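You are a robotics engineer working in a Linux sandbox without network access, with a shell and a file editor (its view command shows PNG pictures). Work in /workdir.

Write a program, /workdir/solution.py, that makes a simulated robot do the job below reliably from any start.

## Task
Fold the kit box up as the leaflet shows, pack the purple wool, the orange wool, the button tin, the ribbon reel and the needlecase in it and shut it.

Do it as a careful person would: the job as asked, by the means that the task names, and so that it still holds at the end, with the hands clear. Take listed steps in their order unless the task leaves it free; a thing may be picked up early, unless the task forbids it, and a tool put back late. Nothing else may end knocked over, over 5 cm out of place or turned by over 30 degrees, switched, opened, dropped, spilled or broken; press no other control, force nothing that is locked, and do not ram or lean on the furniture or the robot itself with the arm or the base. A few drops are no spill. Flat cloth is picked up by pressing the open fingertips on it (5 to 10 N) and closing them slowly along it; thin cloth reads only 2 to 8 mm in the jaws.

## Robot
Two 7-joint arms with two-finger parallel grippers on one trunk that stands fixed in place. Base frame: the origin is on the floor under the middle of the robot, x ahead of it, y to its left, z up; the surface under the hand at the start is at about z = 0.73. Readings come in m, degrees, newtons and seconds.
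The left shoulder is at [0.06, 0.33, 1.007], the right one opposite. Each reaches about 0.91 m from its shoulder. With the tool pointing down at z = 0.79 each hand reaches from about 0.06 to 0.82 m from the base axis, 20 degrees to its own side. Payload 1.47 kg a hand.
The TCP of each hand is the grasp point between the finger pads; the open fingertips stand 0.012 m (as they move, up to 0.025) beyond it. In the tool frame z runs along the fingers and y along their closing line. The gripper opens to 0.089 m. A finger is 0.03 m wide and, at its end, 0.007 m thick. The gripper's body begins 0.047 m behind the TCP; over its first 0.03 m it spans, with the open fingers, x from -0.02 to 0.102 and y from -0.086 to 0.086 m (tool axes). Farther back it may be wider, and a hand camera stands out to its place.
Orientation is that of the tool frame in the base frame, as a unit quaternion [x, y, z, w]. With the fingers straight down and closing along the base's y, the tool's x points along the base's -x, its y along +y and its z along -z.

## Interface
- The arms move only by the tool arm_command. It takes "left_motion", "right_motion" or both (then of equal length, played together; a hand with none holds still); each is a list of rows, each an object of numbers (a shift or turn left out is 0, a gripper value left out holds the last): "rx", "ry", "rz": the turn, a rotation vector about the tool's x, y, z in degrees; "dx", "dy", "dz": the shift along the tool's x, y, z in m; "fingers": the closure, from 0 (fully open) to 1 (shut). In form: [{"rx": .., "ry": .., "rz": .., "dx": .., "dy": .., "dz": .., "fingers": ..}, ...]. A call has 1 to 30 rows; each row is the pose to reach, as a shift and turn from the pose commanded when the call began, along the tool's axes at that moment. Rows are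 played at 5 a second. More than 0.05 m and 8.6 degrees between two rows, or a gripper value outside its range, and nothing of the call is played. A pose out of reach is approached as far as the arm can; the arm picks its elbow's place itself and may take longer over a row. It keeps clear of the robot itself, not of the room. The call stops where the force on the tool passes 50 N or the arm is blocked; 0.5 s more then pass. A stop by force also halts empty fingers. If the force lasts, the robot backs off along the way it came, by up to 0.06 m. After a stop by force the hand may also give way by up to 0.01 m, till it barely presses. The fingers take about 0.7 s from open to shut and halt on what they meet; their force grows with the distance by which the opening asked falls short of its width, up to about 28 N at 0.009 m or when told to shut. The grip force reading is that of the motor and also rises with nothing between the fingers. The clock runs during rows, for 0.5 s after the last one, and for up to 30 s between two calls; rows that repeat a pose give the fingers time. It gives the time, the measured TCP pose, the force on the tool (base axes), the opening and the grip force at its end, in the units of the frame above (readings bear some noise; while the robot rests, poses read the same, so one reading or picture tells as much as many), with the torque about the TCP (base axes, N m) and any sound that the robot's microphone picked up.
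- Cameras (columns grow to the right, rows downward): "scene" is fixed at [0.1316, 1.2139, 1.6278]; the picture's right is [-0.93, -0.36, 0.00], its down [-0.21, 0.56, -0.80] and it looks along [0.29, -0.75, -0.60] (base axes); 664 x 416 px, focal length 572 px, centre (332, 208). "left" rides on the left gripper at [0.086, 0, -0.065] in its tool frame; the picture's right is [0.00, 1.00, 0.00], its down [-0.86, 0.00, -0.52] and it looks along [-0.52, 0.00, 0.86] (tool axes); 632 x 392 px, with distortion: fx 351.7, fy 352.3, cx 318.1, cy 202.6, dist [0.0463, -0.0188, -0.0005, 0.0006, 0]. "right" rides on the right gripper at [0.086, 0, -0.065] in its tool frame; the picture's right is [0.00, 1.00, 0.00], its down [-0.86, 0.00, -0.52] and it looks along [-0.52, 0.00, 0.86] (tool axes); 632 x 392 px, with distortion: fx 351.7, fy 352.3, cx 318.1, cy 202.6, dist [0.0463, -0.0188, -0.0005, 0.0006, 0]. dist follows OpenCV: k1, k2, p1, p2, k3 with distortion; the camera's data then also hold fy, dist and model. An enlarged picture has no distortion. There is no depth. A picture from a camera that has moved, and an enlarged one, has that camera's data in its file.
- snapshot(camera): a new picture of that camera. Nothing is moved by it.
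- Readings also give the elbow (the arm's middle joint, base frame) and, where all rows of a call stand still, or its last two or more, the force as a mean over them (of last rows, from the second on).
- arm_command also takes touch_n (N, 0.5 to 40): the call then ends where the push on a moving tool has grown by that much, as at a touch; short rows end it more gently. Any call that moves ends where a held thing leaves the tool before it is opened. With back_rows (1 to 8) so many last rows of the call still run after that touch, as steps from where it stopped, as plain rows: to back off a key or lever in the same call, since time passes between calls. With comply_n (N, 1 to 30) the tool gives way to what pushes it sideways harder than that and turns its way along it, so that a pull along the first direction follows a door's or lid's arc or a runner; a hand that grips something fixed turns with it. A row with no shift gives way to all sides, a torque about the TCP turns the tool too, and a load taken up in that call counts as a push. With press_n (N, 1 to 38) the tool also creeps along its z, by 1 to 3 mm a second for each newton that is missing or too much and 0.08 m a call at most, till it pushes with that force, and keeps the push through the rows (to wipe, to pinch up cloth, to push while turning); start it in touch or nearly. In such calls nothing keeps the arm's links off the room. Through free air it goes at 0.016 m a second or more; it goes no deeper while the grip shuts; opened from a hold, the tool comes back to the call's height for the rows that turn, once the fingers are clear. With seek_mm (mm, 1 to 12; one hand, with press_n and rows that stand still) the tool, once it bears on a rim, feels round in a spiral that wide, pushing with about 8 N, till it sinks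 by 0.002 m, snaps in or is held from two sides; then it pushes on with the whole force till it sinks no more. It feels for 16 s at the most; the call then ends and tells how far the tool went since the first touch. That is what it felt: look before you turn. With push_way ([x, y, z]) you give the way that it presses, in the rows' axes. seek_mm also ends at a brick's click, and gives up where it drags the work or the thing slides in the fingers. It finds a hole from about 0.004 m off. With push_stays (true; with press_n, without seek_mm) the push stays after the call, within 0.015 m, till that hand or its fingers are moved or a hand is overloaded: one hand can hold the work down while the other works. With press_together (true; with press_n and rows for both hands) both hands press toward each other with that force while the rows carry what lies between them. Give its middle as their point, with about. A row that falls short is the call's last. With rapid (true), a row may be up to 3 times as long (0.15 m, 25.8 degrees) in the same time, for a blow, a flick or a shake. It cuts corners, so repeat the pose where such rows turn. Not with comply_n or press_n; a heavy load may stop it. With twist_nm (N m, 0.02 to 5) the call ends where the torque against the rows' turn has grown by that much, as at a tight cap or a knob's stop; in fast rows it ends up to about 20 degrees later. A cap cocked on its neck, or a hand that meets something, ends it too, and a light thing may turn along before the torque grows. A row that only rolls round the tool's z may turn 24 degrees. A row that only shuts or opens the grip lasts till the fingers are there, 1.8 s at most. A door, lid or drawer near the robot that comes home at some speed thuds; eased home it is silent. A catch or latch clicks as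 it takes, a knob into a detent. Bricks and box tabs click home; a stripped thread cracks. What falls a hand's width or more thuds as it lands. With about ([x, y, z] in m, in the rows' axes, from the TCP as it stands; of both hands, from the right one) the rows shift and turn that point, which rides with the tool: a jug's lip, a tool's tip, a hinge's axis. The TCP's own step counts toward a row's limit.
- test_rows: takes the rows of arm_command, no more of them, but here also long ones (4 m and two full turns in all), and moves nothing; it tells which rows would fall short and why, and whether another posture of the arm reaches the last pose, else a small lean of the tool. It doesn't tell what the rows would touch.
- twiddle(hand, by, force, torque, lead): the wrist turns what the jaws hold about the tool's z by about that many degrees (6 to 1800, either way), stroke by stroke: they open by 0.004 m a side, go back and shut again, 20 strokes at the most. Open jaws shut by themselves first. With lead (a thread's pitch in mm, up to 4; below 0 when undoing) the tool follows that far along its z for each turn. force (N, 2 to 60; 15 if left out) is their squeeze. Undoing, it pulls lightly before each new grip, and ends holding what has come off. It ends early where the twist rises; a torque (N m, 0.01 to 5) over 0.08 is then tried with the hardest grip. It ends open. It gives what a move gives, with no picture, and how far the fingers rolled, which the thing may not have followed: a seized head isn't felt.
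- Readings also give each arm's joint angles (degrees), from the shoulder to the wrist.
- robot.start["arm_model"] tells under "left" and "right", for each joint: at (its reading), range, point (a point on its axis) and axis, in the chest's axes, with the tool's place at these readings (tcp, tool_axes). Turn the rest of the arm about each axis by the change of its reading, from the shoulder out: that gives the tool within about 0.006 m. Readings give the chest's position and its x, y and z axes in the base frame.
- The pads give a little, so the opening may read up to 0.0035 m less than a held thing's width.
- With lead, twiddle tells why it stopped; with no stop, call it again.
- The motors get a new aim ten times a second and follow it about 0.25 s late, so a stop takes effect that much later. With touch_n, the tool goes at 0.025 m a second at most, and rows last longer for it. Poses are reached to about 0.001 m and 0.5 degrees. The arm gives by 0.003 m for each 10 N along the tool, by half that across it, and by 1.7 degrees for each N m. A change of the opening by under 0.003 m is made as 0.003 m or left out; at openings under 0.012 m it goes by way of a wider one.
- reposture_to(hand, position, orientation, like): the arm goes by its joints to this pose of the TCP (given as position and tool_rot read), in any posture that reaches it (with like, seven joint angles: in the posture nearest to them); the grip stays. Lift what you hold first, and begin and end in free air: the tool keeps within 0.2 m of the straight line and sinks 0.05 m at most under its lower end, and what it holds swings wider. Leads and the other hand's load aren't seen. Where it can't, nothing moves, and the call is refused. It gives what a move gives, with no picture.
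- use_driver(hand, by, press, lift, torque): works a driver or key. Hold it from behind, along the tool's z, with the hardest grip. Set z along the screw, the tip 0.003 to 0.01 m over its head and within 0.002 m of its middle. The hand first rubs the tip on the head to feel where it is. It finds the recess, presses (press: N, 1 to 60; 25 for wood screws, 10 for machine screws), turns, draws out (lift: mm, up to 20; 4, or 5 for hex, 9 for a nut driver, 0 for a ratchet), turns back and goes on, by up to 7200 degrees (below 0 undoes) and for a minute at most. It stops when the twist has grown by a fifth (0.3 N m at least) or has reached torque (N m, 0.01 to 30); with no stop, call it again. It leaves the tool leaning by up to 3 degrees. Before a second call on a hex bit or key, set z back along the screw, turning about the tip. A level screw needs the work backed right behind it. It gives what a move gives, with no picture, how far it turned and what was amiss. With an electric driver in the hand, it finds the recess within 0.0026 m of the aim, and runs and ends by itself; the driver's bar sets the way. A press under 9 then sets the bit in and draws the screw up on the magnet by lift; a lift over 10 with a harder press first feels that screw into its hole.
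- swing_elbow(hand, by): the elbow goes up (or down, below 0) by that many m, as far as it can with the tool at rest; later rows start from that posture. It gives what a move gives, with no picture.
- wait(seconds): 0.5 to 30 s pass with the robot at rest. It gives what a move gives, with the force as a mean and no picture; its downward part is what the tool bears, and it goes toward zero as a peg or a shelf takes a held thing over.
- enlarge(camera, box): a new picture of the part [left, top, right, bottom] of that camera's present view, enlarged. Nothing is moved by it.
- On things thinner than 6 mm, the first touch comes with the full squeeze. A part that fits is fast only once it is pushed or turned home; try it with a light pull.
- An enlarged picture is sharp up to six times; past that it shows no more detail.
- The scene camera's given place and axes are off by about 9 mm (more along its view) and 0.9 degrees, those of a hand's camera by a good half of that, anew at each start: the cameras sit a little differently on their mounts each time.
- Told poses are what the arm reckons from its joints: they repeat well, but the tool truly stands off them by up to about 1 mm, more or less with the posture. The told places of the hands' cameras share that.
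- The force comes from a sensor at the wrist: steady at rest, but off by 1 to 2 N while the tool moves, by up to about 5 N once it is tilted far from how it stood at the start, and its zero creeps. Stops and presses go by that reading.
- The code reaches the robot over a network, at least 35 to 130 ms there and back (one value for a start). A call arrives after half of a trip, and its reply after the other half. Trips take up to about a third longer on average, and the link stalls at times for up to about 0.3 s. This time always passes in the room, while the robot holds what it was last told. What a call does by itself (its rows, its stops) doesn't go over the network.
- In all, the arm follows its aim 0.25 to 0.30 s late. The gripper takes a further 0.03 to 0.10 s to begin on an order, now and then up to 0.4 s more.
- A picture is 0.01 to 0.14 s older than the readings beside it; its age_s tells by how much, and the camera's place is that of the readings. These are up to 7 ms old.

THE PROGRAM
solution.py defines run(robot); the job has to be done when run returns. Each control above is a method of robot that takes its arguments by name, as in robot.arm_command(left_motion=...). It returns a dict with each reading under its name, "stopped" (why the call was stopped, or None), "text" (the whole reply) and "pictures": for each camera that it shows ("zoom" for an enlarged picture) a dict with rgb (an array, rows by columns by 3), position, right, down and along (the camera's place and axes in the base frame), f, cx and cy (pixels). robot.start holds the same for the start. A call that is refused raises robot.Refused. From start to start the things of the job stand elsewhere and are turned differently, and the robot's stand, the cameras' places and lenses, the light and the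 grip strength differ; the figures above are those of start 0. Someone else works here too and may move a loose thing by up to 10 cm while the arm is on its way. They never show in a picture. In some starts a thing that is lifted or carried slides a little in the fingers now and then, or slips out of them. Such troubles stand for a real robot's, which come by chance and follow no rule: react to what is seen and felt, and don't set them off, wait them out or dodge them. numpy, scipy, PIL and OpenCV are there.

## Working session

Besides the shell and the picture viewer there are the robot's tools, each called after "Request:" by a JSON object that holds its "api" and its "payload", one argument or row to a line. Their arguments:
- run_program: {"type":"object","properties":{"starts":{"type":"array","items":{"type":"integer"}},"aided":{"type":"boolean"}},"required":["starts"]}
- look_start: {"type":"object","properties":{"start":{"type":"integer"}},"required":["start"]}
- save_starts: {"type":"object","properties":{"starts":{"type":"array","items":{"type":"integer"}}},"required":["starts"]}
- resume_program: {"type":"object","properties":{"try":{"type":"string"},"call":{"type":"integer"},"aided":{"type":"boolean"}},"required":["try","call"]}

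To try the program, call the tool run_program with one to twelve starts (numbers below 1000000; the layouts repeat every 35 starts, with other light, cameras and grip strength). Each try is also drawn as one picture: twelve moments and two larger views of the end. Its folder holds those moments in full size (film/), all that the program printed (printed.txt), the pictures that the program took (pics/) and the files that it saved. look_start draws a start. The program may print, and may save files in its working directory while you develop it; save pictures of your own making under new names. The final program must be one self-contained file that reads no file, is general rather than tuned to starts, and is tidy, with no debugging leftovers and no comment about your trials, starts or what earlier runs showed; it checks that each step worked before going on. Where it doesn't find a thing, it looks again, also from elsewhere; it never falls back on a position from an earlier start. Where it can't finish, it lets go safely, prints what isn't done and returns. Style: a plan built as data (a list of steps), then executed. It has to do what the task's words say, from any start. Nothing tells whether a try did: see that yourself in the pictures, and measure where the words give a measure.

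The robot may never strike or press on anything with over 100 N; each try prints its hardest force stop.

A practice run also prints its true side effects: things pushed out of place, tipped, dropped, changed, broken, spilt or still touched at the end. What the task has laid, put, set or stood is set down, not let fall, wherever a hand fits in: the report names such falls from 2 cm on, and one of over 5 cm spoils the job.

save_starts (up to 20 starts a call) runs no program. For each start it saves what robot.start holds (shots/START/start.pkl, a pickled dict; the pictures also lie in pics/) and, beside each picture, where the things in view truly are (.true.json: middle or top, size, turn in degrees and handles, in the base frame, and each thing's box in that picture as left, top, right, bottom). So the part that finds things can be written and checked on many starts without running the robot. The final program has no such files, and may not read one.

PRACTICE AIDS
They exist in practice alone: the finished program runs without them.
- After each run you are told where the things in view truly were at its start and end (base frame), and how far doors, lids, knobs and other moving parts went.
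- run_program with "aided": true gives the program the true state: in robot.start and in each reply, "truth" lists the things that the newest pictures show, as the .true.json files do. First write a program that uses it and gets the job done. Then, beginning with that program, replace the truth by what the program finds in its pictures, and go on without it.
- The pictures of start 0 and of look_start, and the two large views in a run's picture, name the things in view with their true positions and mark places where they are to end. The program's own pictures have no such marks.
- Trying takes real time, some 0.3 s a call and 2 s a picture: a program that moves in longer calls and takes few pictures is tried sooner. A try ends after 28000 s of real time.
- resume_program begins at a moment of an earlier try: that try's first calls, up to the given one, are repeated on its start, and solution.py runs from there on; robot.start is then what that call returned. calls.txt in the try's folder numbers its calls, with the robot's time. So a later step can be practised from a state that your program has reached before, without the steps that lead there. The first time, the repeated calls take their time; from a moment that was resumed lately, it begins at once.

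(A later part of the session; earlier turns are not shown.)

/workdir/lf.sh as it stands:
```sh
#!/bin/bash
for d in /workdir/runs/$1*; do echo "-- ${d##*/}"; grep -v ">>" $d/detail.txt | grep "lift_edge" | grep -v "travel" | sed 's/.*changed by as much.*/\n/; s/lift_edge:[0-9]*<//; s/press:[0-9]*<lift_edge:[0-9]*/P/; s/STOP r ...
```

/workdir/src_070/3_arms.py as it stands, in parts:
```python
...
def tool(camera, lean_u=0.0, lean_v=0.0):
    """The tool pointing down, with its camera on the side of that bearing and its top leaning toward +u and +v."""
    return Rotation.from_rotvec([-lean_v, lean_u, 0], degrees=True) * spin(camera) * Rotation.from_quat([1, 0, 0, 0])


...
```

```bash
cd /workdir && cat src/1_model.py src/2_vision.py; cat dev.py build.py
```

```text
"""Folds the kit box, packs the five things into it and shuts it.

Lengths are in mm and angles in degrees.  The box frame has its origin on the table under the
middle of the box's base; u runs along the front wall, v from the front wall to the lid, z up.
"""
import re
from collections import namedtuple
from contextlib import suppress

import cv2
import numpy as np
from scipy.optimize import least_squares
from scipy.spatial.transform import Rotation

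TABLE = 730.0
CARD = 3.0
HANDS = ('left', 'right')
SHOULDER = {'left': np.array([60.0, 330.0, 1007.0]), 'right': np.array([60.0, -330.0, 1007.0])}
UP = np.array([0.0, 0.0, 1.0])


class Trouble(Exception):
    """A step did not work out."""


def vec(*values):
    return np.array(values, float)


def sin(angle):
    return np.sin(np.radians(angle))


def cos(angle):
    return np.cos(np.radians(angle))


def bearing(d):
    return float(np.degrees(np.arctan2(d[1], d[0])))


def wrap(angle, span=360.0):
    return (angle + span / 2) % span - span / 2


def spin(angle):
    return Rotation.from_euler('z', angle, degrees=True)


class Frame:
    """A place and a heading on the table."""

    def __init__(self, x, y, yaw):
        self.origin, self.yaw, self.rot = vec(x, y, TABLE), float(yaw), spin(yaw)

    def out(self, local):
        return self.origin + self.rot.apply(np.array(local, float))

    def into(self, world):
        return self.rot.inv().apply(world - self.origin)

    def toward(self, other, share):
        x, y, _ = self.origin + (other.origin - self.origin) * share
        return Frame(x, y, self.yaw + (other.yaw - self.yaw) * share)

    def near(self, other, reach, turn):
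        return np.linalg.norm(self.origin - other.origin) < reach and abs(wrap(self.yaw - other.yaw)) < turn


# ---------------------------------------------------------------- the box and the things

def both_sides(half):
    return half + [(-u, v) for u, v in half[::-1]]


# name: (parent, point on the crease, way out from the crease, outline on the flat blank)
PANELS = {
    'base': (None, (0, 0), (0, 0), both_sides([(96.5, -76.5), (96.5, 76.5)])),
    'front': ('base', (0, -76.5), (0, -1), both_sides([(98, -76.5), (98, -125.7)])),
    'top': ('front', (0, -125.7), (0, -1), both_sides([(93.3, -125.7), (93.3, -132.4)])),
    'inner': ('top', (0, -132.4), (0, -1), both_sides(
        [(93.3, -132.4), (91, -179.4), (70.5, -179.4), (69.5, -182.6), (36.5, -182.6)])),
    'back': ('base', (0, 76.5), (0, 1), both_sides([(98, 76.5), (98, 125.6)])),
    'lid': ('back', (0, 125.6), (0, 1), both_sides([(92, 125.6), (92, 268.7)])),
    'flap': ('lid', (0, 268.7), (0, 1), both_sides([(86.5, 268.7), (75.5, 307.5)])),
}
SIDE = [(96.5, -73.3), (145, -73.3), (145, 73.3), (96.5, 73.3)]
WING = [(92, 130.5), (100, 132.4), (107, 137.4), (116, 147.4), (124, 159.4), (132.7, 175.4), (132.7, 244.8),
        (92, 260.8)]
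EAR = {1: [(99.5, 73.3), (143.3, 73.3), (143.3, 108.7), (133, 129.2), (99.5, 129.2)],
       -1: [(99.5, -73.3), (143.3, -73.3), (143.3, -112), (133, -133.2), (99.5, -133.2)]}
for _side in (1, -1):
    PANELS['side', _side] = ('base', (96.5 * _side, 0), (_side, 0), np.multiply(SIDE, (_side, 1)))
    PANELS['wing', _side] = ('lid', (92 * _side, 222), (_side, 0), np.multiply(WING, (_side, 1)))
    for _end in (1, -1):
        PANELS['ear', _side, _end] = (('side', _side), (120 * _side, 73.3 * _end), (0, _end),
                                      np.multiply(EAR[_end], (_side, 1)))


def layout(frame, folds):
    """For each panel the matrix that takes its points on the flat blank to the room, creases standing at folds."""
    places = {'base': np.column_stack([frame.rot.as_matrix(), frame.origin])}
    for name, (parent, crease, (a, b), _) in PANELS.items():
        if parent:
            angle, pivot = folds.get(name, 0.0), vec(*crease, CARD / 2)
            cross = np.array([[0, 0, -a], [0, 0, -b], [a, b, 0]], float)
            turn = np.eye(3) + sin(angle) * cross + (1 - cos(angle)) * cross @ cross
            places[name] = places[parent] @ np.block([[turn, (pivot - turn @ pivot)[:, None]], [vec(0, 0, 0, 1)]])
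    return places


def put(place, points):
    return points @ place[:, :3].T + place[:, 3]


def face(name, height):
    corners = np.array(PANELS[name][3], float)
    return np.column_stack([corners, np.full(len(corners), height)])


def solid(name):
    return np.vstack([face(name, 0), face(name, CARD)])


# name: (length, width, height, height of what is seen from above, hue, least strength of colour, area seen)
THINGS = {
    'purple wool': (62, 42, 18, 11, 52, 0.45, 1650),
    'orange wool': (62, 42, 18, 11, -57, 0.7, 1650),
    'button tin': (47, 47, 18, 18, None, None, None),
    'ribbon reel': (50, 50, 17, 17, 180, 0.16, 1500),
    'needlecase': (80, 22, 16, 9, 0, 0.35, 1800),
}


def footprint(name, place):
    """Points that fill a thing's outline on the table."""
    length, width = THINGS[name][:2]
    a, b = np.meshgrid(np.linspace(-1, 1, 13), np.linspace(-1, 1, 9))
    if length == width:
        a, b = a * np.sqrt(1 - b * b / 2), b * np.sqrt(1 - a * a / 2)
    return place.out(np.column_stack([a.ravel() * length / 2, b.ravel() * width / 2, 0 * a.ravel()]))


# ---------------------------------------------------------------- seeing

class Shot:
    """A hand camera's picture without distortion; mount is that camera's shift and turn off its told place."""

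    def __init__(self, picture, mount):
        self.lens = np.array([[picture['f'], 0, picture['cx']],
                              [0, picture.get('fy', picture['f']), picture['cy']], [0, 0, 1]], float)
        rgb = np.asarray(picture['rgb'], np.float32)
        self.rgb = cv2.undistort(rgb, self.lens, np.array(picture.get('dist', [0] * 5), float))
        self.position = np.array(picture['position']) * 1000
        self.axes = np.array([picture['right'], picture['down'], picture['along']], float).T
        self.mount = mount
        grey = self.rgb.mean(2)
        self.lit = cv2.erode(np.uint8(grey > 0.4 * np.median(grey)), np.ones((3, 3))).astype(np.float32)
        self.light = np.log(grey + 6)
        logs = np.log(self.rgb + 6)
        self.warmth = logs[..., 0] - logs[..., 2]
        self.cardness = self.warmth + 0.3 * self.light
        tint = logs[..., [0, 2]] - logs[..., 1:2]
        self.tint = tint - np.median(tint[self.lit > 0], 0)

    def project(self, points):
        axes = self.axes @ Rotation.from_rotvec(self.mount[3:], degrees=True).as_matrix()
        seen = (points - self.position - self.axes @ self.mount[:3]) @ axes @ self.lens.T
        return seen[..., :2] / np.maximum(seen[..., 2:], 1.0)


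def sample(image, pixels):
    pixels = pixels.astype(np.float32)
    return cv2.remap(image, pixels[..., 0], pixels[..., 1], cv2.INTER_LINEAR)


def grid(middle, half, pitch, height):
    """Points of a level square; columns run along x and rows along y."""
    steps = np.arange(-half, half + pitch / 2, pitch)
    x, y = np.meshgrid(middle[0] + steps, middle[1] + steps)
    return np.stack([x, y, np.full_like(x, TABLE + height)], -1)


def paint(shape, outlines):
    mask = np.zeros(shape, np.uint8)
    for corners in outlines:
        cv2.fillConvexPoly(mask, cv2.convexHull(np.int32(np.clip(corners, -2e4, 2e4) * 16)), 1, shift=4)
    return mask


def silhouette(shot, places):
    """For each panel: its points that lie on the box's outline in the picture, and the outline's normals there."""
    mask = paint(np.multiply(shot.lit.shape, 4),
                 [shot.project(put(places[name], solid(name))) * 4 + 1.5 for name in PANELS])
    for name in PANELS:
        points, normals = [], []
        for corners in (face(name, 0), face(name, CARD)):
            pixels = shot.project(put(places[name], corners))
            for a, b, run in zip(corners, np.roll(corners, -1, 0), np.roll(pixels, -1, 0) - pixels):
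                count = int(np.linalg.norm(b - a) / 5)
                if count >= 2 and np.linalg.norm(run) > 4:
                    points += [np.linspace(a, b, count + 2)[1:-1]] * 2
                    normals += [np.tile(vec(run[1], -run[0]) * side / np.linalg.norm(run), (count, 1))
                                for side in (1, -1)]
        if points:
            points, normals = np.vstack(points), np.vstack(normals)
            pixels = shot.project(put(places[name], points))
            covered = sample(mask, (pixels[:, None] + normals[:, None] * vec(-1, 0.6, 2, 4, 7)[:, None]) * 4 + 1.5)
            keep = (covered[:, 0] > 0) & ~covered[:, 1:].any(1)
            if keep.any():
                yield name, points[keep], pixels[keep], normals[keep]


def edges(shot, pixels, normals, reach):
    """Seeks the step from card to table along each normal; gives where it is and how high."""
    steps = np.arange(-reach - 2, reach + 2.1, 0.5)
    line = pixels[:, None] + normals[:, None] * steps[:, None]
    across = normals[:, None, ::-1] * (1, -1)
    profile = sum(sample(shot.cardness, line + k * across) for k in (-2, -1, 0, 1, 2)) / 5
    drop = cv2.filter2D(profile, -1, vec(1, 2, 2, 1.5, 0, -1.5, -2, -2, -1)[None] / 6.5)
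    lit = cv2.erode(sample(shot.lit, line), np.ones((1, 9))) > 0.99
    best = np.argmax((drop * lit * (1 - 0.4 * (steps / reach) ** 2))[:, 4:-4], 1) + 4
    before, peak, after = (drop[np.arange(len(best)), best + k] for k in (-1, 0, 1))
    nudge = np.clip((after - before) / np.maximum(2 * (2 * peak - before - after), 1e-6), -1, 1)
    return pixels + normals * (steps[best] + 0.5 * nudge)[:, None], peak * lit[np.arange(len(best)), best]


def fit(shots, frame, folds, loose=None, mounts=(), reaches=(12, 6, 3, 3)):
    """Fits the box's place to its outline in the pictures, and with it the creases in loose (name: how
    uncertain) and the given camera mounts.  Gives the place, the folds, and how much of the outline agrees
    and how much is in view."""
    loose = loose or {}
    first = 3 + len(loose)
    values = np.concatenate([frame.origin[:2], [frame.yaw], [folds.get(name, 0.0) for name in loose], *mounts])
    expected = np.concatenate([values[:first], np.zeros(6 * len(mounts))])
    spread = np.concatenate([[10, 10, 4], list(loose.values()), np.tile([4, 4, 4, 0.4, 0.4, 0.4], len(mounts))])

    def adopt(values):
        for k, mount in enumerate(mounts):
            mount[:] = values[first + 6 * k:first + 6 * k + 6]
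        return Frame(*values[:3]), {**folds, **dict(zip(loose, values[3:first]))}

    def misses(values):
        places = layout(*adopt(values))
        return np.concatenate([(values - expected) / spread] + [
            ((shot.project(put(places[name], points)) - found) * normals).sum(1)
            for shot, name, points, found, normals in matches])

    for reach in reaches:
        matches, visible = [], 0
        for shot in shots:
            parts = [(name, points, *edges(shot, pixels, normals, reach), normals)
                     for name, points, pixels, normals in silhouette(shot, layout(*adopt(values)))]
            for name, points, found, height, normals in parts:
                good = height > 0.09
                visible += np.count_nonzero(height)
                matches.append((shot, name, points[good], found[good], normals[good]))
        values = least_squares(misses, values, loss='cauchy', f_scale=reach / 5, max_nfev=15).x
    return *adopt(values), 5 * int((np.abs(misses(values)[len(values):]) < 1.2).sum()), 5 * visible


def likeliest_fold(shot, frame, folds, name, angles=range(-45, 130, 3)):
    """The angle of one crease at which the box's outline meets most edges in the picture."""
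    def score(angle):
        parts = silhouette(shot, layout(frame, {**folds, name: angle}))
        heights = [edges(shot, pixels, normals, 3)[1] for _, _, pixels, normals in parts]
        return sum(np.where(h == 0, 0, np.clip(h - 0.1, -0.1, 0.1)).sum() for h in heights)
    return float(max(angles, key=score))


def search(shot, frame, folds, reach, turns):
    """The place within reach of frame, turned by one of turns, where the box's outline fits best."""
    pitch, half, ways = 4, 400, ((1, 0), (0, 1))
    pixels = shot.project(grid(frame.origin, half + reach, pitch, 0))
    seen = cv2.erode(np.uint8(sample(shot.lit, pixels) > 0.99), np.ones((3, 3)))
    warmth = sample(cv2.blur(shot.warmth, (3, 3)), pixels)
    slopes = [np.clip(cv2.Sobel(warmth, cv2.CV_32F, *way) / 4, -0.12, 0.12) * seen for way in ways]
    eye = shot.position - frame.origin
    best = (-np.inf, frame)
    for turn in turns:
        places = layout(Frame(*frame.origin[:2], frame.yaw + turn), folds)
        solids = [put(places[name], solid(name)) - frame.origin for name in PANELS]
        cast = [eye + (points - eye) * eye[2] / np.maximum(eye[2] - points[:, 2:], 20) for points in solids]
        mask = paint((2 * half // pitch + 1,) * 2, [(points[:, :2] + half) / pitch for points in cast])
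        mask = cv2.GaussianBlur(mask.astype(np.float32), (0, 0), 1.0)
        score = sum(cv2.matchTemplate(slope, cv2.Sobel(mask, cv2.CV_32F, *way), cv2.TM_CCORR)
                    for slope, way in zip(slopes, ways))
        _, top, _, at = cv2.minMaxLoc(score)
        if top > best[0]:
            best = (top, Frame(*(frame.origin[:2] + vec(*at) * pitch - reach), frame.yaw + turn))
    return best[1]


def find_label(shot, points, pitch):
    """The tin's label: a pale disc with print on it, paler than the rim round it."""
    pixels = shot.project(points)
    light = cv2.GaussianBlur(sample(shot.light, pixels), (0, 0), 0.7 / pitch)
    seen = sample(shot.lit, pixels)

    def ring(image, radius):
        return np.array([cv2.warpAffine(image, np.array([[1, 0, -radius * cos(a) / pitch],
                                                         [0, 1, -radius * sin(a) / pitch]]), image.shape[::-1])
                         for a in range(0, 360, 20)])

    def over_label(image):
        return cv2.blur(image, (int(26 / pitch) | 1,) * 2)

    step = ring(light, 18) - np.minimum(ring(light, 22), ring(light, 25))
    score = np.percentile(step, 20, axis=0) + 0.2 * step.mean(0)
    printed = np.sqrt(np.maximum(over_label(light * light) - over_label(light) ** 2, 0))
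    colour = np.linalg.norm(over_label(sample(shot.tint, pixels)), axis=2)
    score *= (ring(seen, 26).min(0) > 0.99) & (colour < 0.3) & (printed > 0.03)
    _, top, _, (column, row) = cv2.minMaxLoc(score)
    if top < 0.25:
        return None
    peak = (score > 0.75 * top) & (np.linalg.norm(points - points[row, column], axis=2) < 6)
    return Frame(*points[peak].mean(0)[:2], 0)


def find_thing(shot, name, middle, half, floor=0.0):
    """Where a thing lies, if the picture shows it whole within half of middle; the heading is its long way."""
    length, width, _, level, hue, strength, area = THINGS[name]
    pitch = 1.0 if half < 200 else 1.5
    points = grid(middle, half, pitch, floor + level)
    if hue is None:
        return find_label(shot, points, pitch)
    pixels = shot.project(points)
    tint = sample(cv2.blur(shot.tint, (3, 3)), pixels)
    hues = np.degrees(np.arctan2(tint[..., 1], tint[..., 0]))
    mask = np.uint8((np.abs(wrap(hues - hue)) < (40 if hue == 180 else 22)) & (np.linalg.norm(tint, axis=2) > strength))
    mask = cv2.morphologyEx(mask, cv2.MORPH_CLOSE, np.ones((3, 3)))
    blobs = cv2.findContours(mask, cv2.RETR_EXTERNAL, cv2.CHAIN_APPROX_NONE)[0]
    mask = cv2.morphologyEx(cv2.drawContours(mask, blobs, -1, 1, -1), cv2.MORPH_OPEN, np.ones((5, 5)))
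    blobs = [cv2.convexHull(blob) for blob in cv2.findContours(mask, cv2.RETR_EXTERNAL, cv2.CHAIN_APPROX_NONE)[0]]
    blobs = [blob for blob in blobs if 0.6 < cv2.contourArea(blob) * pitch ** 2 / area < 1.8]
    if not blobs:
        return None
    blob = max(blobs, key=cv2.contourArea)
    rim = pixels[blob[:, 0, 1], blob[:, 0, 0]]
    if rim.min() < 3 or (rim > np.subtract(shot.lit.shape[::-1], 4)).any() or blob.min() < 1 \
            or blob.max() > len(mask) - 2:
        return None
    (column, row), (along, across), heading = cv2.minAreaRect(blob)
    if 'wool' in name:
        inside = cv2.erode(paint(mask.shape, [blob[:, 0]]), np.ones((7, 7))) > 0
        light = sample(shot.light, pixels)
        dx, dy = (cv2.Sobel(light, cv2.CV_32F, *way)[inside] for way in ((1, 0), (0, 1)))
        along, across = (np.abs(dx * cos(a) + dy * sin(a)).mean() for a in (heading, heading + 90))
    x, y = points[0, 0, :2] + vec(column, row) * pitch
    return Frame(x, y, 0 if length == width else heading if along > across else heading + 90)


def bare_table(shot, spots, radius):
    """For each spot, whether the picture shows nothing but table within radius of it."""
    disc = np.array([(r * cos(a), r * sin(a), 0) for r in (radius, radius / 2) for a in range(0, 360, 20)])
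    pixels = shot.project(spots[:, None] + disc)
    plain = np.linalg.norm(sample(cv2.blur(shot.tint, (7, 7)), pixels), axis=2) < 0.17
    return (plain & (sample(shot.lit, pixels) > 0.99)).all(1)


def warmth_at(shot, spot):
    """How warm the colour is round a spot on the table: card is warmer than the table."""
    return np.median(sample(shot.warmth, shot.project(grid(spot, 20, 4, 0))))


# ================================================================ development overlay
import builtins, inspect, pickle, base64, traceback, time
_log = open('log.txt', 'w'); _det = open('detail.txt', 'w')
D = dict(n=0, truth={}, cur={}, old={}, job=None, t=0, states=[], shots=[])
def print(*a):
    builtins.print(f"[{D['t']:.0f} #{D['n']}]", *a, file=_log, flush=True); builtins.print('   >>', *a, file=_det, flush=True)
_NM = {'front wall': 'front', 'wall top': 'top', 'inner wall': 'inner', 'back wall': 'back', 'lid': 'lid', 'lid flap': 'flap'}
for _w, _s in (('left', -1), ('right', 1)):
    _NM.update({_w + ' side': ('side', _s), _w + ' lid wing': ('wing', _s), _w + ' front ear': ('ear', _s, -1), _w + ' back ear': ('ear', _s, 1)})
def _short(k): return k[:3] if isinstance(k, str) else k[0][0] + ''.join('+' if x > 0 else '-' for x in k[1:])
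def _tf(name):
    t = D['truth'].get(name)
    return t and Frame(*np.array(t['centre'][:2]) * 1000, t['yaw'])
def _tfolds(src='truth'): return {_NM[n[8:]]: t['now'] for n, t in D[src].items() if n[8:] in _NM}
def _err(F, name='kit box', span=360):
    G = _tf(name)
    return '' if not G or not F else 'err(%.1f %.1f %.1f)' % (*G.into(F.origin)[:2], wrap(F.yaw - G.yaw, span))
def _note(r):
    if r.get('truth') is not None:
        D['cur'] = {t['name']: t for t in r['truth']}; D['truth'].update(D['cur'])
    D['t'] = r.get('time_s', D['t'])
_call = Arms.call
def _logged(self, control, **kw):
    r = _call(self, control, **kw); D['n'] += 1; _note(r)
    who = [f for f in inspect.stack(0)[1:9] if f.function not in ('play', 'move', 'go', '<dictcomp>', '_logged', 'call', 'carry_out', 'run', '_carry', '_run') and f.filename == __file__ if True]
    B = D['job'].box if D['job'] and D['job'].box else ROOM
    o = f"#{D['n']} {D['t']:.1f} " + '<'.join(f'{f.function}:{f.lineno}' for f in who[:2])
    if control not in ('snapshot', 'enlarge'):
        for h in HANDS:
            f = B.rot.inv().apply(r.get(h + '_mean force', r[h + '_contact_force']))
            if np.linalg.norm(f) > 1.2: o += f" {h[0].upper()}(%.0f %.0f %.0f)" % tuple(f)
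            if h + '_motion' in kw: o += f" w{r[h + '_opening'] * 1000:.1f}"
    for f in who:
        L = f.frame.f_locals
        if f.function == 'lift_edge' and 'table' in L:
            d = self.measured(L['hand']).position - L['crease'].pad(L['edge'], L['table'], lean=3).position
            o += ' @%.1f,%.1f' % (d @ L['outward'], d[2])
    for k, v in _tfolds('cur').items():
        if abs(v - D['old'].get(k, 0)) > 1.5: o += f' {_short(k)}={v:.0f}'; D['old'][k] = v
    for k in ('kit box', *THINGS):
        t = D['cur'].get(k)
        if t:
            now = np.r_[np.array(t['centre']) * 1000, t['yaw'], t['tilt']]
            if np.abs(now - D['old'].get(k, now + 9)).max() > 1.5:
                D['old'][k] = now; G = _tf('kit box')
                p = G.into(now[:3]) if k != 'kit box' and G and np.linalg.norm(G.origin - now[:3]) < 130 else now[:3] - (0, 0, TABLE)
                o += f' {k[:3].upper()}[%.0f %.0f %.0f y%.0f t%.0f]' % (*p, *now[3:])
    if r.get('stopped'): o += ' STOP ' + r['stopped'][11:75]
    o += ''.join(' ' + l[:150] for l in r.get('text', '').split('\n') if 'heard' in l or 'out of reach' in l)
    builtins.print(o, file=_det, flush=True)
    if control == 'snapshot' and D['job']:
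        j = D['job']; fr = lambda F: F and (*F.origin[:2], F.yaw)
        D['shots'].append(dict(n=D['n'], hand=kw['camera'], who=[f.function for f in who], box=fr(j.box), folds=dict(j.folds), mount=self.mounts[kw['camera']].copy(),
                               truth=dict(D['truth']), cur=list(D['cur']), tfolds=_tfolds(), things={k: fr(v) for k, v in j.things.items()}, step=D.get('step')))
        pickle.dump(D['shots'], open('shots.pkl', 'wb'))
    return r
Arms.call = _logged
_fit = fit
def fit(shots, frame, folds, *a, **k):
    out = _fit(shots, frame, folds, *a, **k)
    D['fits'] = D.get('fits', []) + ['%s %d/%d' % (_err(out[0]), out[2], out[3])]
    if inspect.stack(0)[1].function != '<genexpr>': print('  fit %.0f %.0f %.1f' % (*out[0].origin[:2], out[0].yaw), D['fits'][-1])
    return out
_likeliest = likeliest_fold
def likeliest_fold(shot, frame, folds, name, *a):
    x = _likeliest(shot, frame, folds, name, *a); t = _tfolds().get(name)
    print('  fold', name, x, 'true', t)
    return t if TRUE_FOLDS and t is not None else x
_find = find_thing
def find_thing(shot, name, middle, half, *a):
    F = _find(shot, name, middle, half, *a)
    if half < 200 or not F: print('  thing', name, F and np.round([*F.origin[:2], F.yaw]), _err(F, name, 180))
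    return F
_recognise = recognise
def recognise(job, shot):
    folds = job.folds
    ok = _recognise(job, shot); G = _tf('kit box')
    print('  box %.0f %.0f %.1f' % (*job.box.origin[:2], job.box.yaw), ok, *D['fits'][-2:])
    if TRUE_BOX and G and not (ok and job.box.near(G, 4, 2)):
        print('  ** box replaced by the truth'); job.box = G; job.folds = {**folds, **{k: v for k, v in _tfolds().items() if k in folds}}; return True
    return ok
_HOLDS = [None, BASE_BY_RIGHT, BASE_BY_LEFT, FRONT_WALL, LID, TRAY]
_carry = carry_out
def carry_out(job, step):
    fr = lambda F: F and (*F.origin[:2], F.yaw); D['step'] = step.what
    D['states'].append(dict(what=step.what, n=D['n'], box=fr(job.box), folds=dict(job.folds), things={k: fr(v) for k, v in job.things.items()},
        hold=[i for i, h in enumerate(_HOLDS) if h is job.hold][0], mounts={h: m.copy() for h, m in job.arms.mounts.items()},
        aim={h: (p.position, p.rot.as_quat(), p.opening) for h, p in job.arms.aim.items()}, truth=dict(D['truth']),
        extra={k: v for k, v in vars(job).items() if k not in ('arms', 'box', 'folds', 'things', 'hold', 'carried') and not isinstance(v, (Frame, Grasp))}))
    pickle.dump(D['states'], open('states.pkl', 'wb'))
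    if UNTIL and UNTIL in step.what: raise SystemExit
    print('==', step.what, '(cpu %.0f)' % time.process_time())
    return _carry(job, step)
_Job = Job
def Job(robot):
    job = D['job'] = _Job(robot); _note(robot.start)
    if STATE:
        s = pickle.loads(base64.b64decode(STATE)); D['n'] = s['n']; D['truth'] = {**s['truth'], **D['truth']}
        job.box = s['box'] and Frame(*s['box']); job.folds = s['folds']; job.things = {k: Frame(*v) for k, v in s['things'].items()}; job.hold = _HOLDS[s['hold']]
        vars(job).update(s['extra'])
        for h in HANDS:
            job.arms.mounts[h][:] = s['mounts'][h]; p, q, w = s['aim'][h]; job.arms.aim[h] = Pose(p, Rotation.from_quat(q), w)
        del PLAN[:[x.what for x in PLAN].index(s['what'])]
    return job
_run = run
def run(robot):
    try: _run(robot)
    except SystemExit: pass
    except Exception: print(traceback.format_exc()[-900:])
    print('end', ' '.join(f'{_short(k)}={v:.0f}' for k, v in _tfolds().items()))
"""build.py final | build.py [truebox] [truefolds] [until=..] [from=RUN:step]"""
import sys,glob,pickle,base64,py_compile
src=''.join(open(f).read() for f in sorted(glob.glob('/workdir/src/[1-9]*.py')))
A=sys.argv[1:]; kv=dict(a.split('=',1) for a in A if '=' in a)
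if 'final' not in A:
    state=None
    if 'from' in kv:
        run,what,*alias=kv['from'].split(':'); d=glob.glob(f'/workdir/runs/{run}*'); assert len(d)==1,d
        s=[s for s in pickle.load(open(d[0]+'/states.pkl','rb')) if what in s['what']][0]
        if alias: s['what']=alias[0]
        state=base64.b64encode(pickle.dumps(s)).decode(); print('resume',d[0].split('/')[-1],'call',s['n'],s['what'])
    src+=open('/workdir/dev.py').read().replace('__file__','_logged.__code__.co_filename')+f"TRUE_BOX={'truebox' in A}; TRUE_FOLDS={'truefolds' in A}; UNTIL={kv.get('until')!r}\nSTATE={state!r}\n"
if 'exp' in kv: src+=open('/workdir/'+kv['exp']).read()
open('/workdir/solution.py','w').write(src); py_compile.compile('/workdir/solution.py',doraise=True)
```

```bash
cd /workdir && grep -v ">>" runs/073_start10/detail.txt | awk '{n=substr($1,2)+0; if (n>=155 && n<=235) print}' | cut -c1-210
```

```text
#155 283.8 rise:515<swing:521 L(-1 -1 31) w0.0
#156 286.6 swing:524<travel:532 L(-1 -1 32)
#157 288.4 travel:534<look_at_box:589 L(-1 -1 31) w88.8
#158 288.4 look:451<look_at_box:590
#159 293.4 swing:524<travel:532 L(-0 -1 31)
#160 295.4 travel:534<turn_ear:1043 L(-1 -1 32) w0.0
#161 297.6 turn_ear:1044 L(-1 -1 31) w0.0 e--=47 s-=90
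#162 303.4 turn_ear:1045 L(-1 -1 31) w0.0 e--=153 s-=87
#163 306.0 turn_ear:1046 L(-0 -1 31) w0.0 e--=87
#164 307.4 rise:515<swing:521 L(-1 -0 31) w0.0
#165 310.1 swing:524<travel:532 L(-1 -1 31)
#166 312.8 travel:534<look_at_box:589 L(-0 -1 31) w88.8
#167 312.8 look:451<look_at_box:590
#168 316.6 swing:524<travel:532 L(-0 -1 30)
#169 318.5 travel:534<lift_edge:990 L(-0 -1 31) w80.3
#170 320.1 lift_edge:992<crease_front:1058 L(-0 -1 31) w80.3 STOP row 4 (right hand): the force on the tool changed by as much as 
#171 321.7 lift_edge:997<crease_front:1058 L(-0 -1 31) R(-2 -4 2) w81.6 @6.1,0.0
#172 324.0 press:510<lift_edge:1000 L(-0 -0 30) R(-2 -10 3) w83.6 @1.2,-0.5
#173 328.4 lift_edge:1007<crease_front:1058 L(0 1 30) R(1 -2 0) w81.3 @-0.2,-1.3 inn=46 top=26 fro=36
#174 330.0 crease_front:1061 L(0 1 30) R(-1 -1 -0) w35.6 inn=34 top=19 fro=68
#175 332.2 crease_front:1062 L(0 1 30) R(-0 0 3) w30.8 inn=49 top=27 fro=90 e+-=90 e--=90
#176 335.0 crease_front:1063 L(-0 2 31) w30.4 inn=24 top=12 fro=45 e--=87
#177 336.0 rise:515<crease_front:1065 L(1 1 30) w30.4 e+-=86
#178 337.2 rise:515<swing:521 L(0 1 31) w30.4
#179 339.9 swing:524<travel:532 L(1 1 30)
#180 341.1 travel:534<look_at_box:589 L(0 1 30) w88.8
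#181 341.1 look:451<look_at_box:590
#182 346.1 swing:524<travel:532 L(0 1 31)
#183 347.6 travel:534<lock_front:1080 L(0 1 31) w50.1
#184 351.0 lock_front:1081 L(0 1 30) R(2 -1 2) w58.8 top=26 inn=46 fro=90 e+-=90 e--=90
#185 353.2 lock_front:1084 L(0 1 30) R(1 -1 2) w50.4 top=28 inn=61 STOP row 4 (right hand): the held thing left the tool; the commanded 
#186 354.0 lock_front:1084 L(0 1 30) R(0 -2 3) w50.4 inn=63
#187 355.4 lock_front:1084 L(0 1 30) R(-1 -2 5) w45.2 top=32 inn=77
#188 357.1 lock_front:1084 L(1 1 31) R(1 -1 1) w36.0 top=30 inn=98 STOP row 3 (right hand): the held thing left the tool; the commanded 
#189 357.9 lock_front:1084 L(0 1 30) R(-2 -5 6) w36.4
#190 359.1 lock_front:1084 L(1 1 30) R(-0 -4 7) w27.9 top=28 inn=116
#191 360.3 lock_front:1084 L(1 1 30) R(-2 -4 9) w20.8 top=31 inn=126
#192 362.7 lock_front:1085 L(0 1 30) R(-0 -3 5) w32.0 inn=122 top=23 KIT[469 160 1 y-1 t0]
#193 364.6 lock_front:1087 L(0 1 30) R(-1 -4 4) w27.6 inn=129
#194 366.6 lock_front:1087 L(1 1 30) R(-1 -3 4) w24.1 top=29
#195 368.7 lock_front:1087 L(0 1 31) R(2 0 -3) w18.9 inn=127 top=39
#196 370.3 lock_front:1087 L(-0 1 31) R(3 1 -7) w12.3 inn=124 top=50
#197 372.4 lock_front:1087 L(0 1 31) w15.2 top=47
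#198 374.2 lock_front:1088 L(-0 1 31) w0.0 inn=87 top=25 fro=50 e+-=86 e--=87
#199 375.2 lock_front:1089 L(-0 1 31) R(-1 1 1) w0.0 inn=93
#200 378.2 press:510<lock_front:1090 L(1 1 30) R(-7 -3 19) w0.0 inn=96 top=27 fro=51 e+-=98 e--=98 s-=90
#201 379.4 rise:515<lock_front:1092 L(-0 1 30) w0.0 inn=76 top=23 s+=90 e+-=88 e--=88
#202 380.8 fingers:505<let_go:1284 L(-0 1 31) w10.0
#203 382.0 rise:515<let_go:1285 L(-0 1 31) w10.0
#204 383.8 press:510<unpin:617 L(2 0 5) w0.0 KIT[464 159 1 y-2 t0]
#205 386.0 rise:515<take_hold:632 w0.0
#206 387.4 fingers:505<let_go:1284 w10.0
#207 388.6 rise:515<let_go:1285 w10.0
#208 389.8 rise:515<swing:521 w10.0
#209 392.3 swing:524<travel:532
#210 393.9 travel:534<take_hold:635 w88.8
#211 395.5 travel:534<pin:607 w0.0
#212 396.9 pin:608<take_hold:637 w0.0
#213 399.3 press:510<pin:609 L(-3 -1 26) w0.0
#214 400.3 travel:534<look_at_box:589 L(1 -1 28) w88.8
#215 400.3 look:451<look_at_box:590
#216 404.3 swing:524<travel:532 L(-0 -1 31)
#217 405.9 travel:534<lock_front:1080 L(-0 -1 32) w50.8
#218 409.8 lock_front:1081 L(-0 -1 31) R(1 -2 2) w60.8 fro=90 e+-=90 e--=90
#219 411.8 lock_front:1084 L(-0 -0 31) R(-2 -8 2) w54.3
#220 413.7 lock_front:1084 L(0 1 31) R(-4 -13 6) w50.1 top=27 inn=89 e+-=106 e--=106 KIT[466 161 1 y-1 t0]
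#221 415.1 lock_front:1084 L(0 2 31) R(-3 -16 4) w46.4 top=34 inn=111 e+-=95 e--=95
#222 416.3 lock_front:1084 L(0 4 30) R(-3 -18 7) w41.6 top=39 inn=126 e+-=90 e--=90 KIT[466 163 1 y-1 t0]
#223 417.6 lock_front:1084 L(0 4 31) R(-3 -15 9) w43.2 top=41
#224 420.0 lock_front:1085 L(0 7 30) R(-1 -18 3) w52.4 KIT[467 165 1 y-1 t0]
#225 421.4 lock_front:1087 L(0 8 30) R(-1 -16 1) w52.4
#226 422.8 lock_front:1087 L(0 8 30) R(1 -12 0) w52.0 inn=128
#227 424.4 lock_front:1087 L(-1 8 31) R(4 -6 -1) w49.7 bac=2 KIT[466 165 3 y-1 t1]
#228 426.0 lock_front:1087 L(-1 7 30) R(3 -2 -1) w47.2 inn=126 top=46 KIT[466 165 5 y-1 t2]
#229 427.6 lock_front:1087 L(-1 7 30) R(1 -6 -0) w47.6 top=48 KIT[466 165 2 y-1 t1]
#230 428.9 lock_front:1088 L(1 -0 2) w24.8 inn=91 top=27 fro=47 e+-=88 e--=88 KIT[463 162 1 y-2 t0] STOP row 4 (left hand): the force on the tool passed its limit at 50 
#231 431.7 fingers:505<let_go:1284 R(-1 1 2) w37.2 inn=97 fro=43 bac=-0
#232 433.1 rise:515<let_go:1285 w35.2 inn=76
#233 434.9 press:510<unpin:617 w0.0
#234 436.3 rise:515<take_hold:632 w0.0 top=24
#235 437.7 fingers:505<let_go:1284 w10.0
```

```bash
cd /workdir && for d in runs/073_* runs/070_*; do echo "-- $d"; grep -v ">>" $d/detail.txt | grep "crease_front" | cut -d' ' -f1,3- | sed 's/crease_front:[0-9]*//; s/lift_edge:[0-9]*<//; s/ KIT\[[^]]*\]//; s/STOP.*/STOP/; s/L([-0-9 ]*)//; s/ w[0-9.]*//' | grep -v "travel\|look" | cut -d' ' -f2- | tr '\n' '|' | sed 's/  */ /g; s/press:[0-9]*<lift_edge:[0-9]*/P/g'; echo; done | cut -c1-900
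```

```text
-- runs/073_start10
 STOP| R(-2 -4 2) @6.1,0.0| R(1 -2 0) @-0.2,-1.3 inn=46 top=26 fro=36| R(-1 -1 -0) inn=34 top=19 fro=68| R(-0 0 3) inn=49 top=27 fro=90 e+-=90 e--=90| inn=24 top=12 fro=45 e--=87|rise:515< e+-=86|
-- runs/073_start11
 STOP| R(-1 -4 3) @6.8,0.0| R(-2 -10 5) @0.1,-1.5| R(1 -3 1) @-0.1,-1.4 inn=29 top=35 fro=42| R(-1 -2 0) inn=22 top=26 fro=71 e+-=87| R(-1 -1 4) inn=34 top=43 fro=90 e+-=91 e--=90| inn=15 top=19 fro=46 e--=88|rise:515< e+-=85|
-- runs/073_start13
 R(-0 -0 1) STOP| R(-1 -6 4) @8.1,0.0| R(-3 -11 5) @0.5,-1.8| R(0 -2 1) @0.0,-1.7 STOP| R(2 -6 -0) @2.1,2.2| R(-0 -3 2) @2.0,3.3 inn=18 top=37 fro=43| R(-1 -2 1) inn=13 top=28 fro=72| R(-1 -2 4) inn=21 top=53 fro=90 e--=90 e+-=93| inn=8 top=25 fro=46 e--=88|rise:515< e+-=87|
-- runs/073_start15
 STOP| R(1 -3 2) @5.9,0.0| R(-2 -11 5) @-2.1,-1.6| R(-1 -11 3) @-2.4,-1.6| R(1 -3 1) @-2.5,-1.5 inn=19 top=42 fro=42| R(0 -1 1) inn=14 top=32 fro=69 e--=87| R(1 -0 4) inn=22 top=49 fro=90 e--=91 e+-=92| inn=9 top=22 fro=45 e--=86|rise:515< e+-=86|
-- runs/073_start16
 STOP| R(-1 -2 5) @7.0,0.0| R(1 -3 5) @-13.8,1.2| R(1 -2 4) @-27.9,1.8| R(1 -2 4) @-43.4,1.9| R(0 -2 4) @-59.2,1.8| @-59.3,1.7| | | |rise:515< | STOP| R(-0 -2 5) @6.8,0.0| R(1 -2 4) @-13.5,1.8| R(0 -2 4) @-27.6,1.7| R(0 -2 4) @-42.9,2.0| R(1 -1 2) @-57.5,2.2| @-58.4,2.3| | | |rise:515< | STOP| R(-1 -2 6) @6.4,0.0| R(0 -3 5) @-13.2,1.5| R(-0 -2 4) @-26.9,1.6| R(-0 -2 3) @-42.5,1.9| R(1 -1 2) @-57.9,1.7| @-58.2,1.9| | | |rise:515< | STOP| R(-1 -4 3) @7.1,0.0| R(-2 -10 4) @-1.3,-2.1| R(0 -3 2) @-1.3,-1.8 inn=22 top=31 fro=47| R(-0 -2 0) inn=18 top=24 fro=74| R(-0 -1 4) inn=29 top=47 fro=91 e--=91 e+-=92| inn=12 top=21 fro=46 e--=86|rise:515< e+-=86|
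-- runs/073_start18
 STOP| R(-2 -5 4) @7.8,0.0| R(-1 -10 4) @-0.5,-1.7| R(-1 -4 2) @-0.8,-1.7 inn=24 top=35 fro=44| R(-1 -2 0) inn=18 top=26 fro=73| R(-1 -2 4) inn=28 top=48 fro=91 e--=92 e+-=90| inn=12 top=22 fro=46 e--=86|rise:515< e+-=86|
-- runs/073_start19
 STOP| R(1 -3 2) @8.0,0.0| R(-2 -11 4) @-1.8,-1.4| R(-0 -9 2) @-2.3,-1.5| R(-0 -3 2) @-2.4,-1.2 inn=25 top=27 fro=48| R(-1 -2 0) inn=19 top=21 fro=74 e--=88 e+-=88| R(-0 -3 3) inn=30 top=46 fro=91 e--=92 e+-=92| inn=13 top=21 fro=46 e--=86|rise:515< e+-=85|
-- runs/073_start20
 STOP| R(-1 -5 3) @7.3,0.0| R(-2 -11 5) @-0.5,-1.4| R(-2 -10 3) @-0.6,-1.2| R(0 -4 1) @-0.9,-1.1 inn=25 top=27 fro=48| R(0 -2 1) inn=19 top=21 fro=76 e--=88| R(-0 -3 3) inn=31 top=46 fro=91 e+-=91 e--=91| inn=13 top=21 fro=46 e+-=87|rise:515< |
-- runs/070_start0
 STOP| R(-1 -6 4)| R(-1 -2 1) inn=19 top=17 fro=55| R(-0 -1 0) inn=17 top=15 fro=77 e--=88 e+-=88| R(-1 -2 4) inn=31 top=41 fro=91 e+-=93 e--=91| inn=13 top=18 fro=46 e--=86|rise:510< e+-=86|
-- runs/070_start1
 STOP| R(-1 -6 4)| R(1 -4 1) inn=26 top=30 fro=44| R(-0 -2 -0) inn=19 top=22 fro=72 e--=88| R(-0 -2 4) inn=30 top=41 fro=91 e+-=92 e--=91| inn=13 top=18 fro=46 e--=86|rise:510< e+-=86|
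-- runs/070_start2
 STOP| R(-1 -4 4)| R(-1 -3 3) inn=22 top=38 fro=42| R(-1 -1 1) inn=17 top=30 fro=68| R(-1 -0 5) inn=25 top=48 fro=90 e+-=92 e--=90| R(-1 1 1) inn=10 top=22 fro=46 e--=86 e+-=88|rise:510< R(-1 0 1)|
-- runs/070_start23
 STOP| R(-1 -3 2)| R(0 -3 1) inn=22 top=25 fro=49| R(0 -1 0) inn=18 top=19 fro=74 e--=88 e+-=88| R(-0 -1 3) inn=28 top=44 fro=91 e--=92 e+-=92| inn=12 top=20 fro=46 e--=86|rise:510< e+-=84|
-- runs/070_start4
 STOP| R(-1 -2 2)| R(1 -3 0) inn=28 top=42 fro=36| inn=22 top=33 fro=65 e+-=86| R(0 0 3) inn=30 top=50 fro=86 e--=89 e+-=89| inn=14 top=23 fro=42 e--=86 e+-=85|rise:510< |
-- runs/070_start5
 STOP| R(-1 -6 4)| R(0 -3 1) inn=26 top=34 fro=42| R(0 -2 -0) inn=20 top=26 fro=70| R(-1 -1 4) inn=30 top=43 fro=90 e+-=92 e--=91| inn=13 top=19 fro=45 e+-=87|rise:510< e--=86|
-- runs/070_start7
 R(0 0 1) STOP| R(-1 -5 4)| R(-2 -5 1) inn=23 top=38 fro=41| R(-1 -2 1) inn=18 top=30 fro=69| R(-1 -1 4) inn=27 top=45 fro=90 e--=90 e+-=92| R(-1 -1 -0) inn=11 top=21 fro=45 e--=87|rise:510< R(-1 -1 -1) e+-=87|
-- runs/070_start9
 STOP| R(-3 -4 4)| R(-0 -3 2) inn=31 top=31 fro=43| R(-0 -1 1) inn=22 top=22 fro=71 e+-=87| R(-1 -0 4) inn=35 top=39 fro=90 e--=90 e+-=91| inn=16 top=17 fro=46 e--=86|rise:510< e+-=86|
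```

```bash
cd /workdir && cat > lk.sh <<'E'
#!/bin/bash
for d in /workdir/runs/$1*; do echo "-- ${d##*/}"; grep -v ">>" $d/detail.txt | grep "lock_front" | cut -d' ' -f3- | sed 's/lock_front:[0-9]*//; s/ KIT\[[^]]*\]//; s/STOP.*left the tool.*/sl/; s/L([-0-9 ]*)//; s/ e[+-][+-]=[-0-9]*//g; s/ s[+-]=[0-9]*//g; s/press:[0-9]*</P/; s/inn=/i/; s/top=/t/; s/fro=/f/; s/The microphone//' | grep -v "travel\|look" | tr '\n' '|' | sed 's/  */ /g' ; echo; done
E
chmod +x lk.sh; ./lk.sh 073_start1[1358] | cut -c1-900; ./lk.sh 070_start[09] | cut -c1-900
```

```text
-- 073_start11
 R(-0 -1 3) w58.9 t39 i29 f90| R(-2 -4 6) w49.7 t51 i34| R(1 -0 2) w45.5 t68 i33 sl| R(-2 -3 5) w45.2 t72| R(1 -0 2) w37.6 t94 i28 sl| R(0 -2 4) w37.6| R(-2 -2 8) w29.2 t98 i42| R(-2 -3 9) w21.2 i58| R(1 -1 3) w32.0 i54| R(-0 -3 4) w26.8 i62 t96| R(-1 -4 4) w23.6 i75 f89 t88| R(2 -1 -2) w17.6 i94 t76| R(2 -2 -5) w9.2 i109 t71| R(-0 -3 -0) w13.1 i101 t78| w0.0| w0.0|P R(-7 -5 19) w0.0 t93 i86 f91 heard: click, click|rise:515< w0.0|
-- 073_start13
 R(-1 -2 3) w56.8 t52 i18 f90| R(0 -1 3) w50.4 t66 sl| R(-1 -3 5) w50.8 t68| R(-0 -3 5) w45.6 t85| R(-2 -4 8) w37.6 t97 i23| R(-1 -4 9) w29.1 i41| R(-0 -3 8) w21.2 i58| R(0 -2 5) w32.0 i54| R(-1 -5 6) w26.8 i62| R(-1 -5 6) w20.0 i88 t79| R(0 -7 2) w9.2 i109 t71| R(4 -1 -4) w9.2| R(1 -3 1) w12.8 i102 t77| w0.0| w0.0|P R(-6 -6 19) w0.0 t91 i89 heard: click, click|rise:515< w0.0|
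-- 073_start15
 R(0 -0 3) w59.7 t46 i19 f90| R(0 -1 4) w50.5 t62 i21| R(1 -0 3) w43.5 t82 i19 sl| R(-1 -1 4) w43.5 t85| R(2 1 2) w37.5 t96 i24 sl| R(2 2 3) w37.3| R(2 2 2) w28.1 i42 sl| R(-0 1 7) w27.5| R(1 2 7) w20.5 i59| R(-0 2 3) w31.3 i56 f89| w26.5 i64| R(0 -2 0) w20.5 i86 t81| R(0 -4 -3) w9.2 i109 t72| R(4 2 -7) w9.2| w12.7 i101 t78| w0.0| w0.0|P R(-6 -4 19) w0.0 t88 i91 f91 heard: click, click|rise:515< w0.0|
-- 073_start18
 R(1 -1 3) w58.8 t44 i24 f90| R(-1 -2 4) w50.4 t58 i28| R(-2 -4 6) w44.1 t74| R(-1 -5 7) w35.7 t93| R(-0 -3 7) w26.9 t98 i44| R(-1 -3 10) w20.3 i59| R(1 -1 3) w31.8 i54| R(-0 -3 2) w26.2 i63 f89 t96| R(-0 -5 2) w21.3 i84 t81| R(2 -2 -3) w11.5 i107 t70| R(4 -0 -6) w9.1 i109| R(-0 -1 0) w13.3 i101 t78| w0.0| w0.0|P R(-7 -6 18) w0.0 t92 i88 f91 heard: click, click|rise:515< w0.0|
-- 070_start0
 R(-0 -2 3) w59.0 t40 i28 f91| R(-2 -2 4) w50.0 t54 i31| R(0 0 2) w44.6 t71 i29 sl| R(1 -0 5) w44.3 t75| R(0 0 2) w37.1 t93 sl| R(0 -2 5) w37.4| R(-1 -2 8) w28.8 t98 i41| R(-1 -3 8) w21.2 i58| R(0 -1 4) w32.0 i55| R(0 -3 3) w26.6 i62 t96| R(-1 -7 4) w11.9 i107 t70| R(2 -5 -1) w9.4 t72| R(5 1 -7) w9.7| R(-1 -2 0) w13.0 i102 t77| w0.0| w0.0|P R(-6 -4 19) w0.0 t92 i87 heard: click, click|rise:510< w0.0|
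-- 070_start9
 R(-0 -0 4) w59.3 t37 i32 f90| R(-1 -1 4) w49.2 t50 i36| R(0 0 3) w44.8 t69 i34 sl| R(-2 -1 4) w44.8 t72| R(1 1 2) w36.5 t90 sl| R(-1 -1 5) w36.9| R(0 -0 3) w28.3 t96 i48| R(-1 0 6) w20.7 t98 i61| R(0 1 3) w31.5 i56| R(-1 -1 3) w26.4 i62| R(0 -0 3) w22.4 i80 f89 t84| R(1 -2 -3) w9.1 i109 t71| R(2 -1 -6) w9.1| R(-0 -1 1) w12.0 i101 t78| w0.0| w0.0|P R(-8 -4 19) w0.0 t90 i89 f91 heard: click, click|rise:510< w0.0|
```

```bash
cd /workdir && grep -v ">>" runs/073_start16/detail.txt | grep -n "lift_edge" | grep -v "raise_side\|fold_" | sed -n 1,200p | cut -c1-150 | awk 'NR>3' | head -70; ls runs/073_start16; sed -n 170,175p runs/073_start16/calls.txt | cut -c1-300
```

```text
86:#86 149.8 press:510<lift_edge:1000 L(-9 -1 5) w83.5 R(-2 -0 35) @0.8,-0.8
88:#88 152.4 press:510<lift_edge:1000 L(-11 -1 3) w83.5 R(-2 0 34) @-0.9,-1.8
123:#123 236.6 travel:534<lift_edge:990 L(-1 -1 30) w80.3
124:#124 238.0 lift_edge:992<crease_front:1058 L(-1 -1 30) w80.3 STOP row 4 (right hand): the force on the tool changed by as much as 
125:#125 239.6 lift_edge:997<crease_front:1058 L(-0 -1 30) R(-1 -2 5) w81.5 @7.0,0.0
126:#126 241.4 press:510<lift_edge:1000 L(-0 -0 30) R(-0 -3 6) w82.1 @-2.1,1.5
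127:#127 242.2 lift_edge:1006<crease_front:1058 L(-1 -0 30) R(1 -3 5) w82.1 @-13.8,1.2
128:#128 244.0 press:510<lift_edge:1000 L(-1 -0 30) R(0 -3 5) w81.5 @-14.4,1.7
129:#129 244.8 lift_edge:1006<crease_front:1058 L(-0 -0 30) R(1 -2 4) w81.5 @-27.9,1.8
130:#130 246.7 press:510<lift_edge:1000 L(-1 -0 30) R(0 -2 4) w81.5 @-28.3,1.8
131:#131 247.5 lift_edge:1006<crease_front:1058 L(-1 -0 30) R(1 -2 4) w81.5 @-43.4,1.9
132:#132 249.3 press:510<lift_edge:1000 L(-1 -0 30) R(0 -2 3) w81.2 @-43.5,1.8
133:#133 250.1 lift_edge:1006<crease_front:1058 L(-0 -0 30) R(0 -2 4) w81.5 @-59.2,1.8
134:#134 254.5 lift_edge:1007<crease_front:1058 L(-0 -1 29) w80.3 @-59.3,1.7
155:#155 290.1 travel:534<lift_edge:990 L(-1 -1 30) w80.3
156:#156 291.6 lift_edge:992<crease_front:1058 L(-1 -1 30) w80.3 STOP row 4 (right hand): the force on the tool changed by as much as 
157:#157 293.2 lift_edge:997<crease_front:1058 L(-1 -1 29) R(-0 -2 5) w81.5 @6.8,0.0
158:#158 295.0 press:510<lift_edge:1000 L(-1 -1 29) R(-0 -3 6) w82.1 @-1.5,1.6
159:#159 295.9 lift_edge:1006<crease_front:1058 L(-1 -1 29) R(1 -2 4) w81.5 @-13.5,1.8
160:#160 297.7 press:510<lift_edge:1000 L(-1 -1 29) R(0 -3 5) w81.5 @-13.7,2.0
161:#161 298.5 lift_edge:1006<crease_front:1058 L(-1 -1 29) R(0 -2 4) w81.2 @-27.6,1.7
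162:#162 300.3 press:510<lift_edge:1000 L(-1 -1 29) R(0 -2 4) w81.2 @-28.3,2.0
163:#163 301.1 lift_edge:1006<crease_front:1058 L(-1 -1 29) R(0 -2 4) w81.2 @-42.9,2.0
164:#164 302.9 press:510<lift_edge:1000 L(-1 -1 29) R(0 -2 4) w81.2 @-43.1,1.9
165:#165 303.8 lift_edge:1006<crease_front:1058 L(-1 -1 29) R(1 -1 2) w80.9 @-57.5,2.2
166:#166 308.4 lift_edge:1007<crease_front:1058 L(1 -1 28) w80.3 @-58.4,2.3
187:#187 344.6 travel:534<lift_edge:990 L(-1 -1 30) w80.3
188:#188 346.0 lift_edge:992<crease_front:1058 L(-1 -1 30) w80.9 STOP row 4 (right hand): the force on the tool changed by as much as 
189:#189 347.6 lift_edge:997<crease_front:1058 L(-1 -1 30) R(-1 -2 6) w82.1 @6.4,0.0
190:#190 349.4 press:510<lift_edge:1000 L(-0 -1 30) R(-1 -3 6) w82.1 @-0.9,1.3
191:#191 350.2 lift_edge:1006<crease_front:1058 L(-0 -1 30) R(0 -3 5) w82.1 @-13.2,1.5
192:#192 352.1 press:510<lift_edge:1000 L(-1 -1 30) R(-0 -3 5) w82.1 @-13.2,1.5
193:#193 352.9 lift_edge:1006<crease_front:1058 L(-1 -1 30) R(-0 -2 4) w81.5 @-26.9,1.6
194:#194 354.7 press:510<lift_edge:1000 L(-1 -1 30) R(-0 -2 4) w81.5 @-27.6,1.6
195:#195 355.5 lift_edge:1006<crease_front:1058 L(-1 -1 30) R(-0 -2 3) w81.5 @-42.5,1.9
196:#196 357.3 press:510<lift_edge:1000 L(-1 -1 30) R(-0 -2 3) w81.5 @-42.9,1.9
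197:#197 358.1 lift_edge:1006<crease_front:1058 L(-1 -1 30) R(1 -1 2) w81.2 @-57.9,1.7
198:#198 362.6 lift_edge:1007<crease_front:1058 L(-1 -1 30) w80.3 @-58.2,1.9
219:#219 398.5 travel:534<lift_edge:990 L(0 -1 30) w79.5
220:#220 399.8 lift_edge:992<crease_front:1058 L(0 -1 30) w80.0 STOP row 4 (right hand): the force on the tool changed by as much as 
221:#221 401.5 lift_edge:997<crease_front:1058 L(0 -1 29) R(-1 -4 3) w81.2 @7.1,0.0
222:#222 403.3 press:510<lift_edge:1000 L(0 -1 29) R(-2 -9 5) w83.5 @0.4,-0.6
223:#223 404.1 lift_edge:1006<crease_front:1058 L(0 -1 30) R(-2 -10 4) w83.2 @-1.3,-2.1
224:#224 405.9 press:510<lift_edge:1000 L(-1 1 30) R(-2 -11 4) w83.2 @-1.0,-1.8
225:#225 410.9 lift_edge:1007<crease_front:1058 L(-1 2 30) R(0 -3 2) w81.5 @-1.3,-1.8 inn=22 top=31 fro=47 KIT[473 169 1 y-3 t0]
308:#308 584.0 travel:534<lift_edge:990 w79.2 R(-1 -2 33)
311:#311 588.9 press:510<lift_edge:1000 L(9 -1 1) w82.1 R(-1 -2 34) @0.3,-0.4 w+=2
318:#318 604.4 travel:534<lift_edge:990 w80.0 R(-2 -4 36)
321:#321 609.4 press:510<lift_edge:1000 L(-9 2 7) w84.1 R(-1 -2 35) @-0.6,-0.3
323:#323 612.0 press:510<lift_edge:1000 L(-11 3 6) w84.1 R(-1 -2 35) @-2.3,-1.6
325:#325 614.6 press:510<lift_edge:1000 L(-11 3 2) w83.2 R(-1 -2 35) @-2.0,-1.2
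333:#333 632.5 travel:534<lift_edge:990 w80.3 R(-1 -2 35)
336:#336 637.6 press:510<lift_edge:1000 L(0 9 1) w83.2 R(-1 -2 35) @-0.7,-0.8
calls.txt
detail.txt
film
film.png
log.txt
pics
printed.txt
shots.pkl
solution.py
states.pkl
170 317.0 s arm_command
171 318.2 s arm_command
172 320.7 s reposture_to
173 321.9 s arm_command
174 321.9 s snapshot
175 324.8 s arm_command
```

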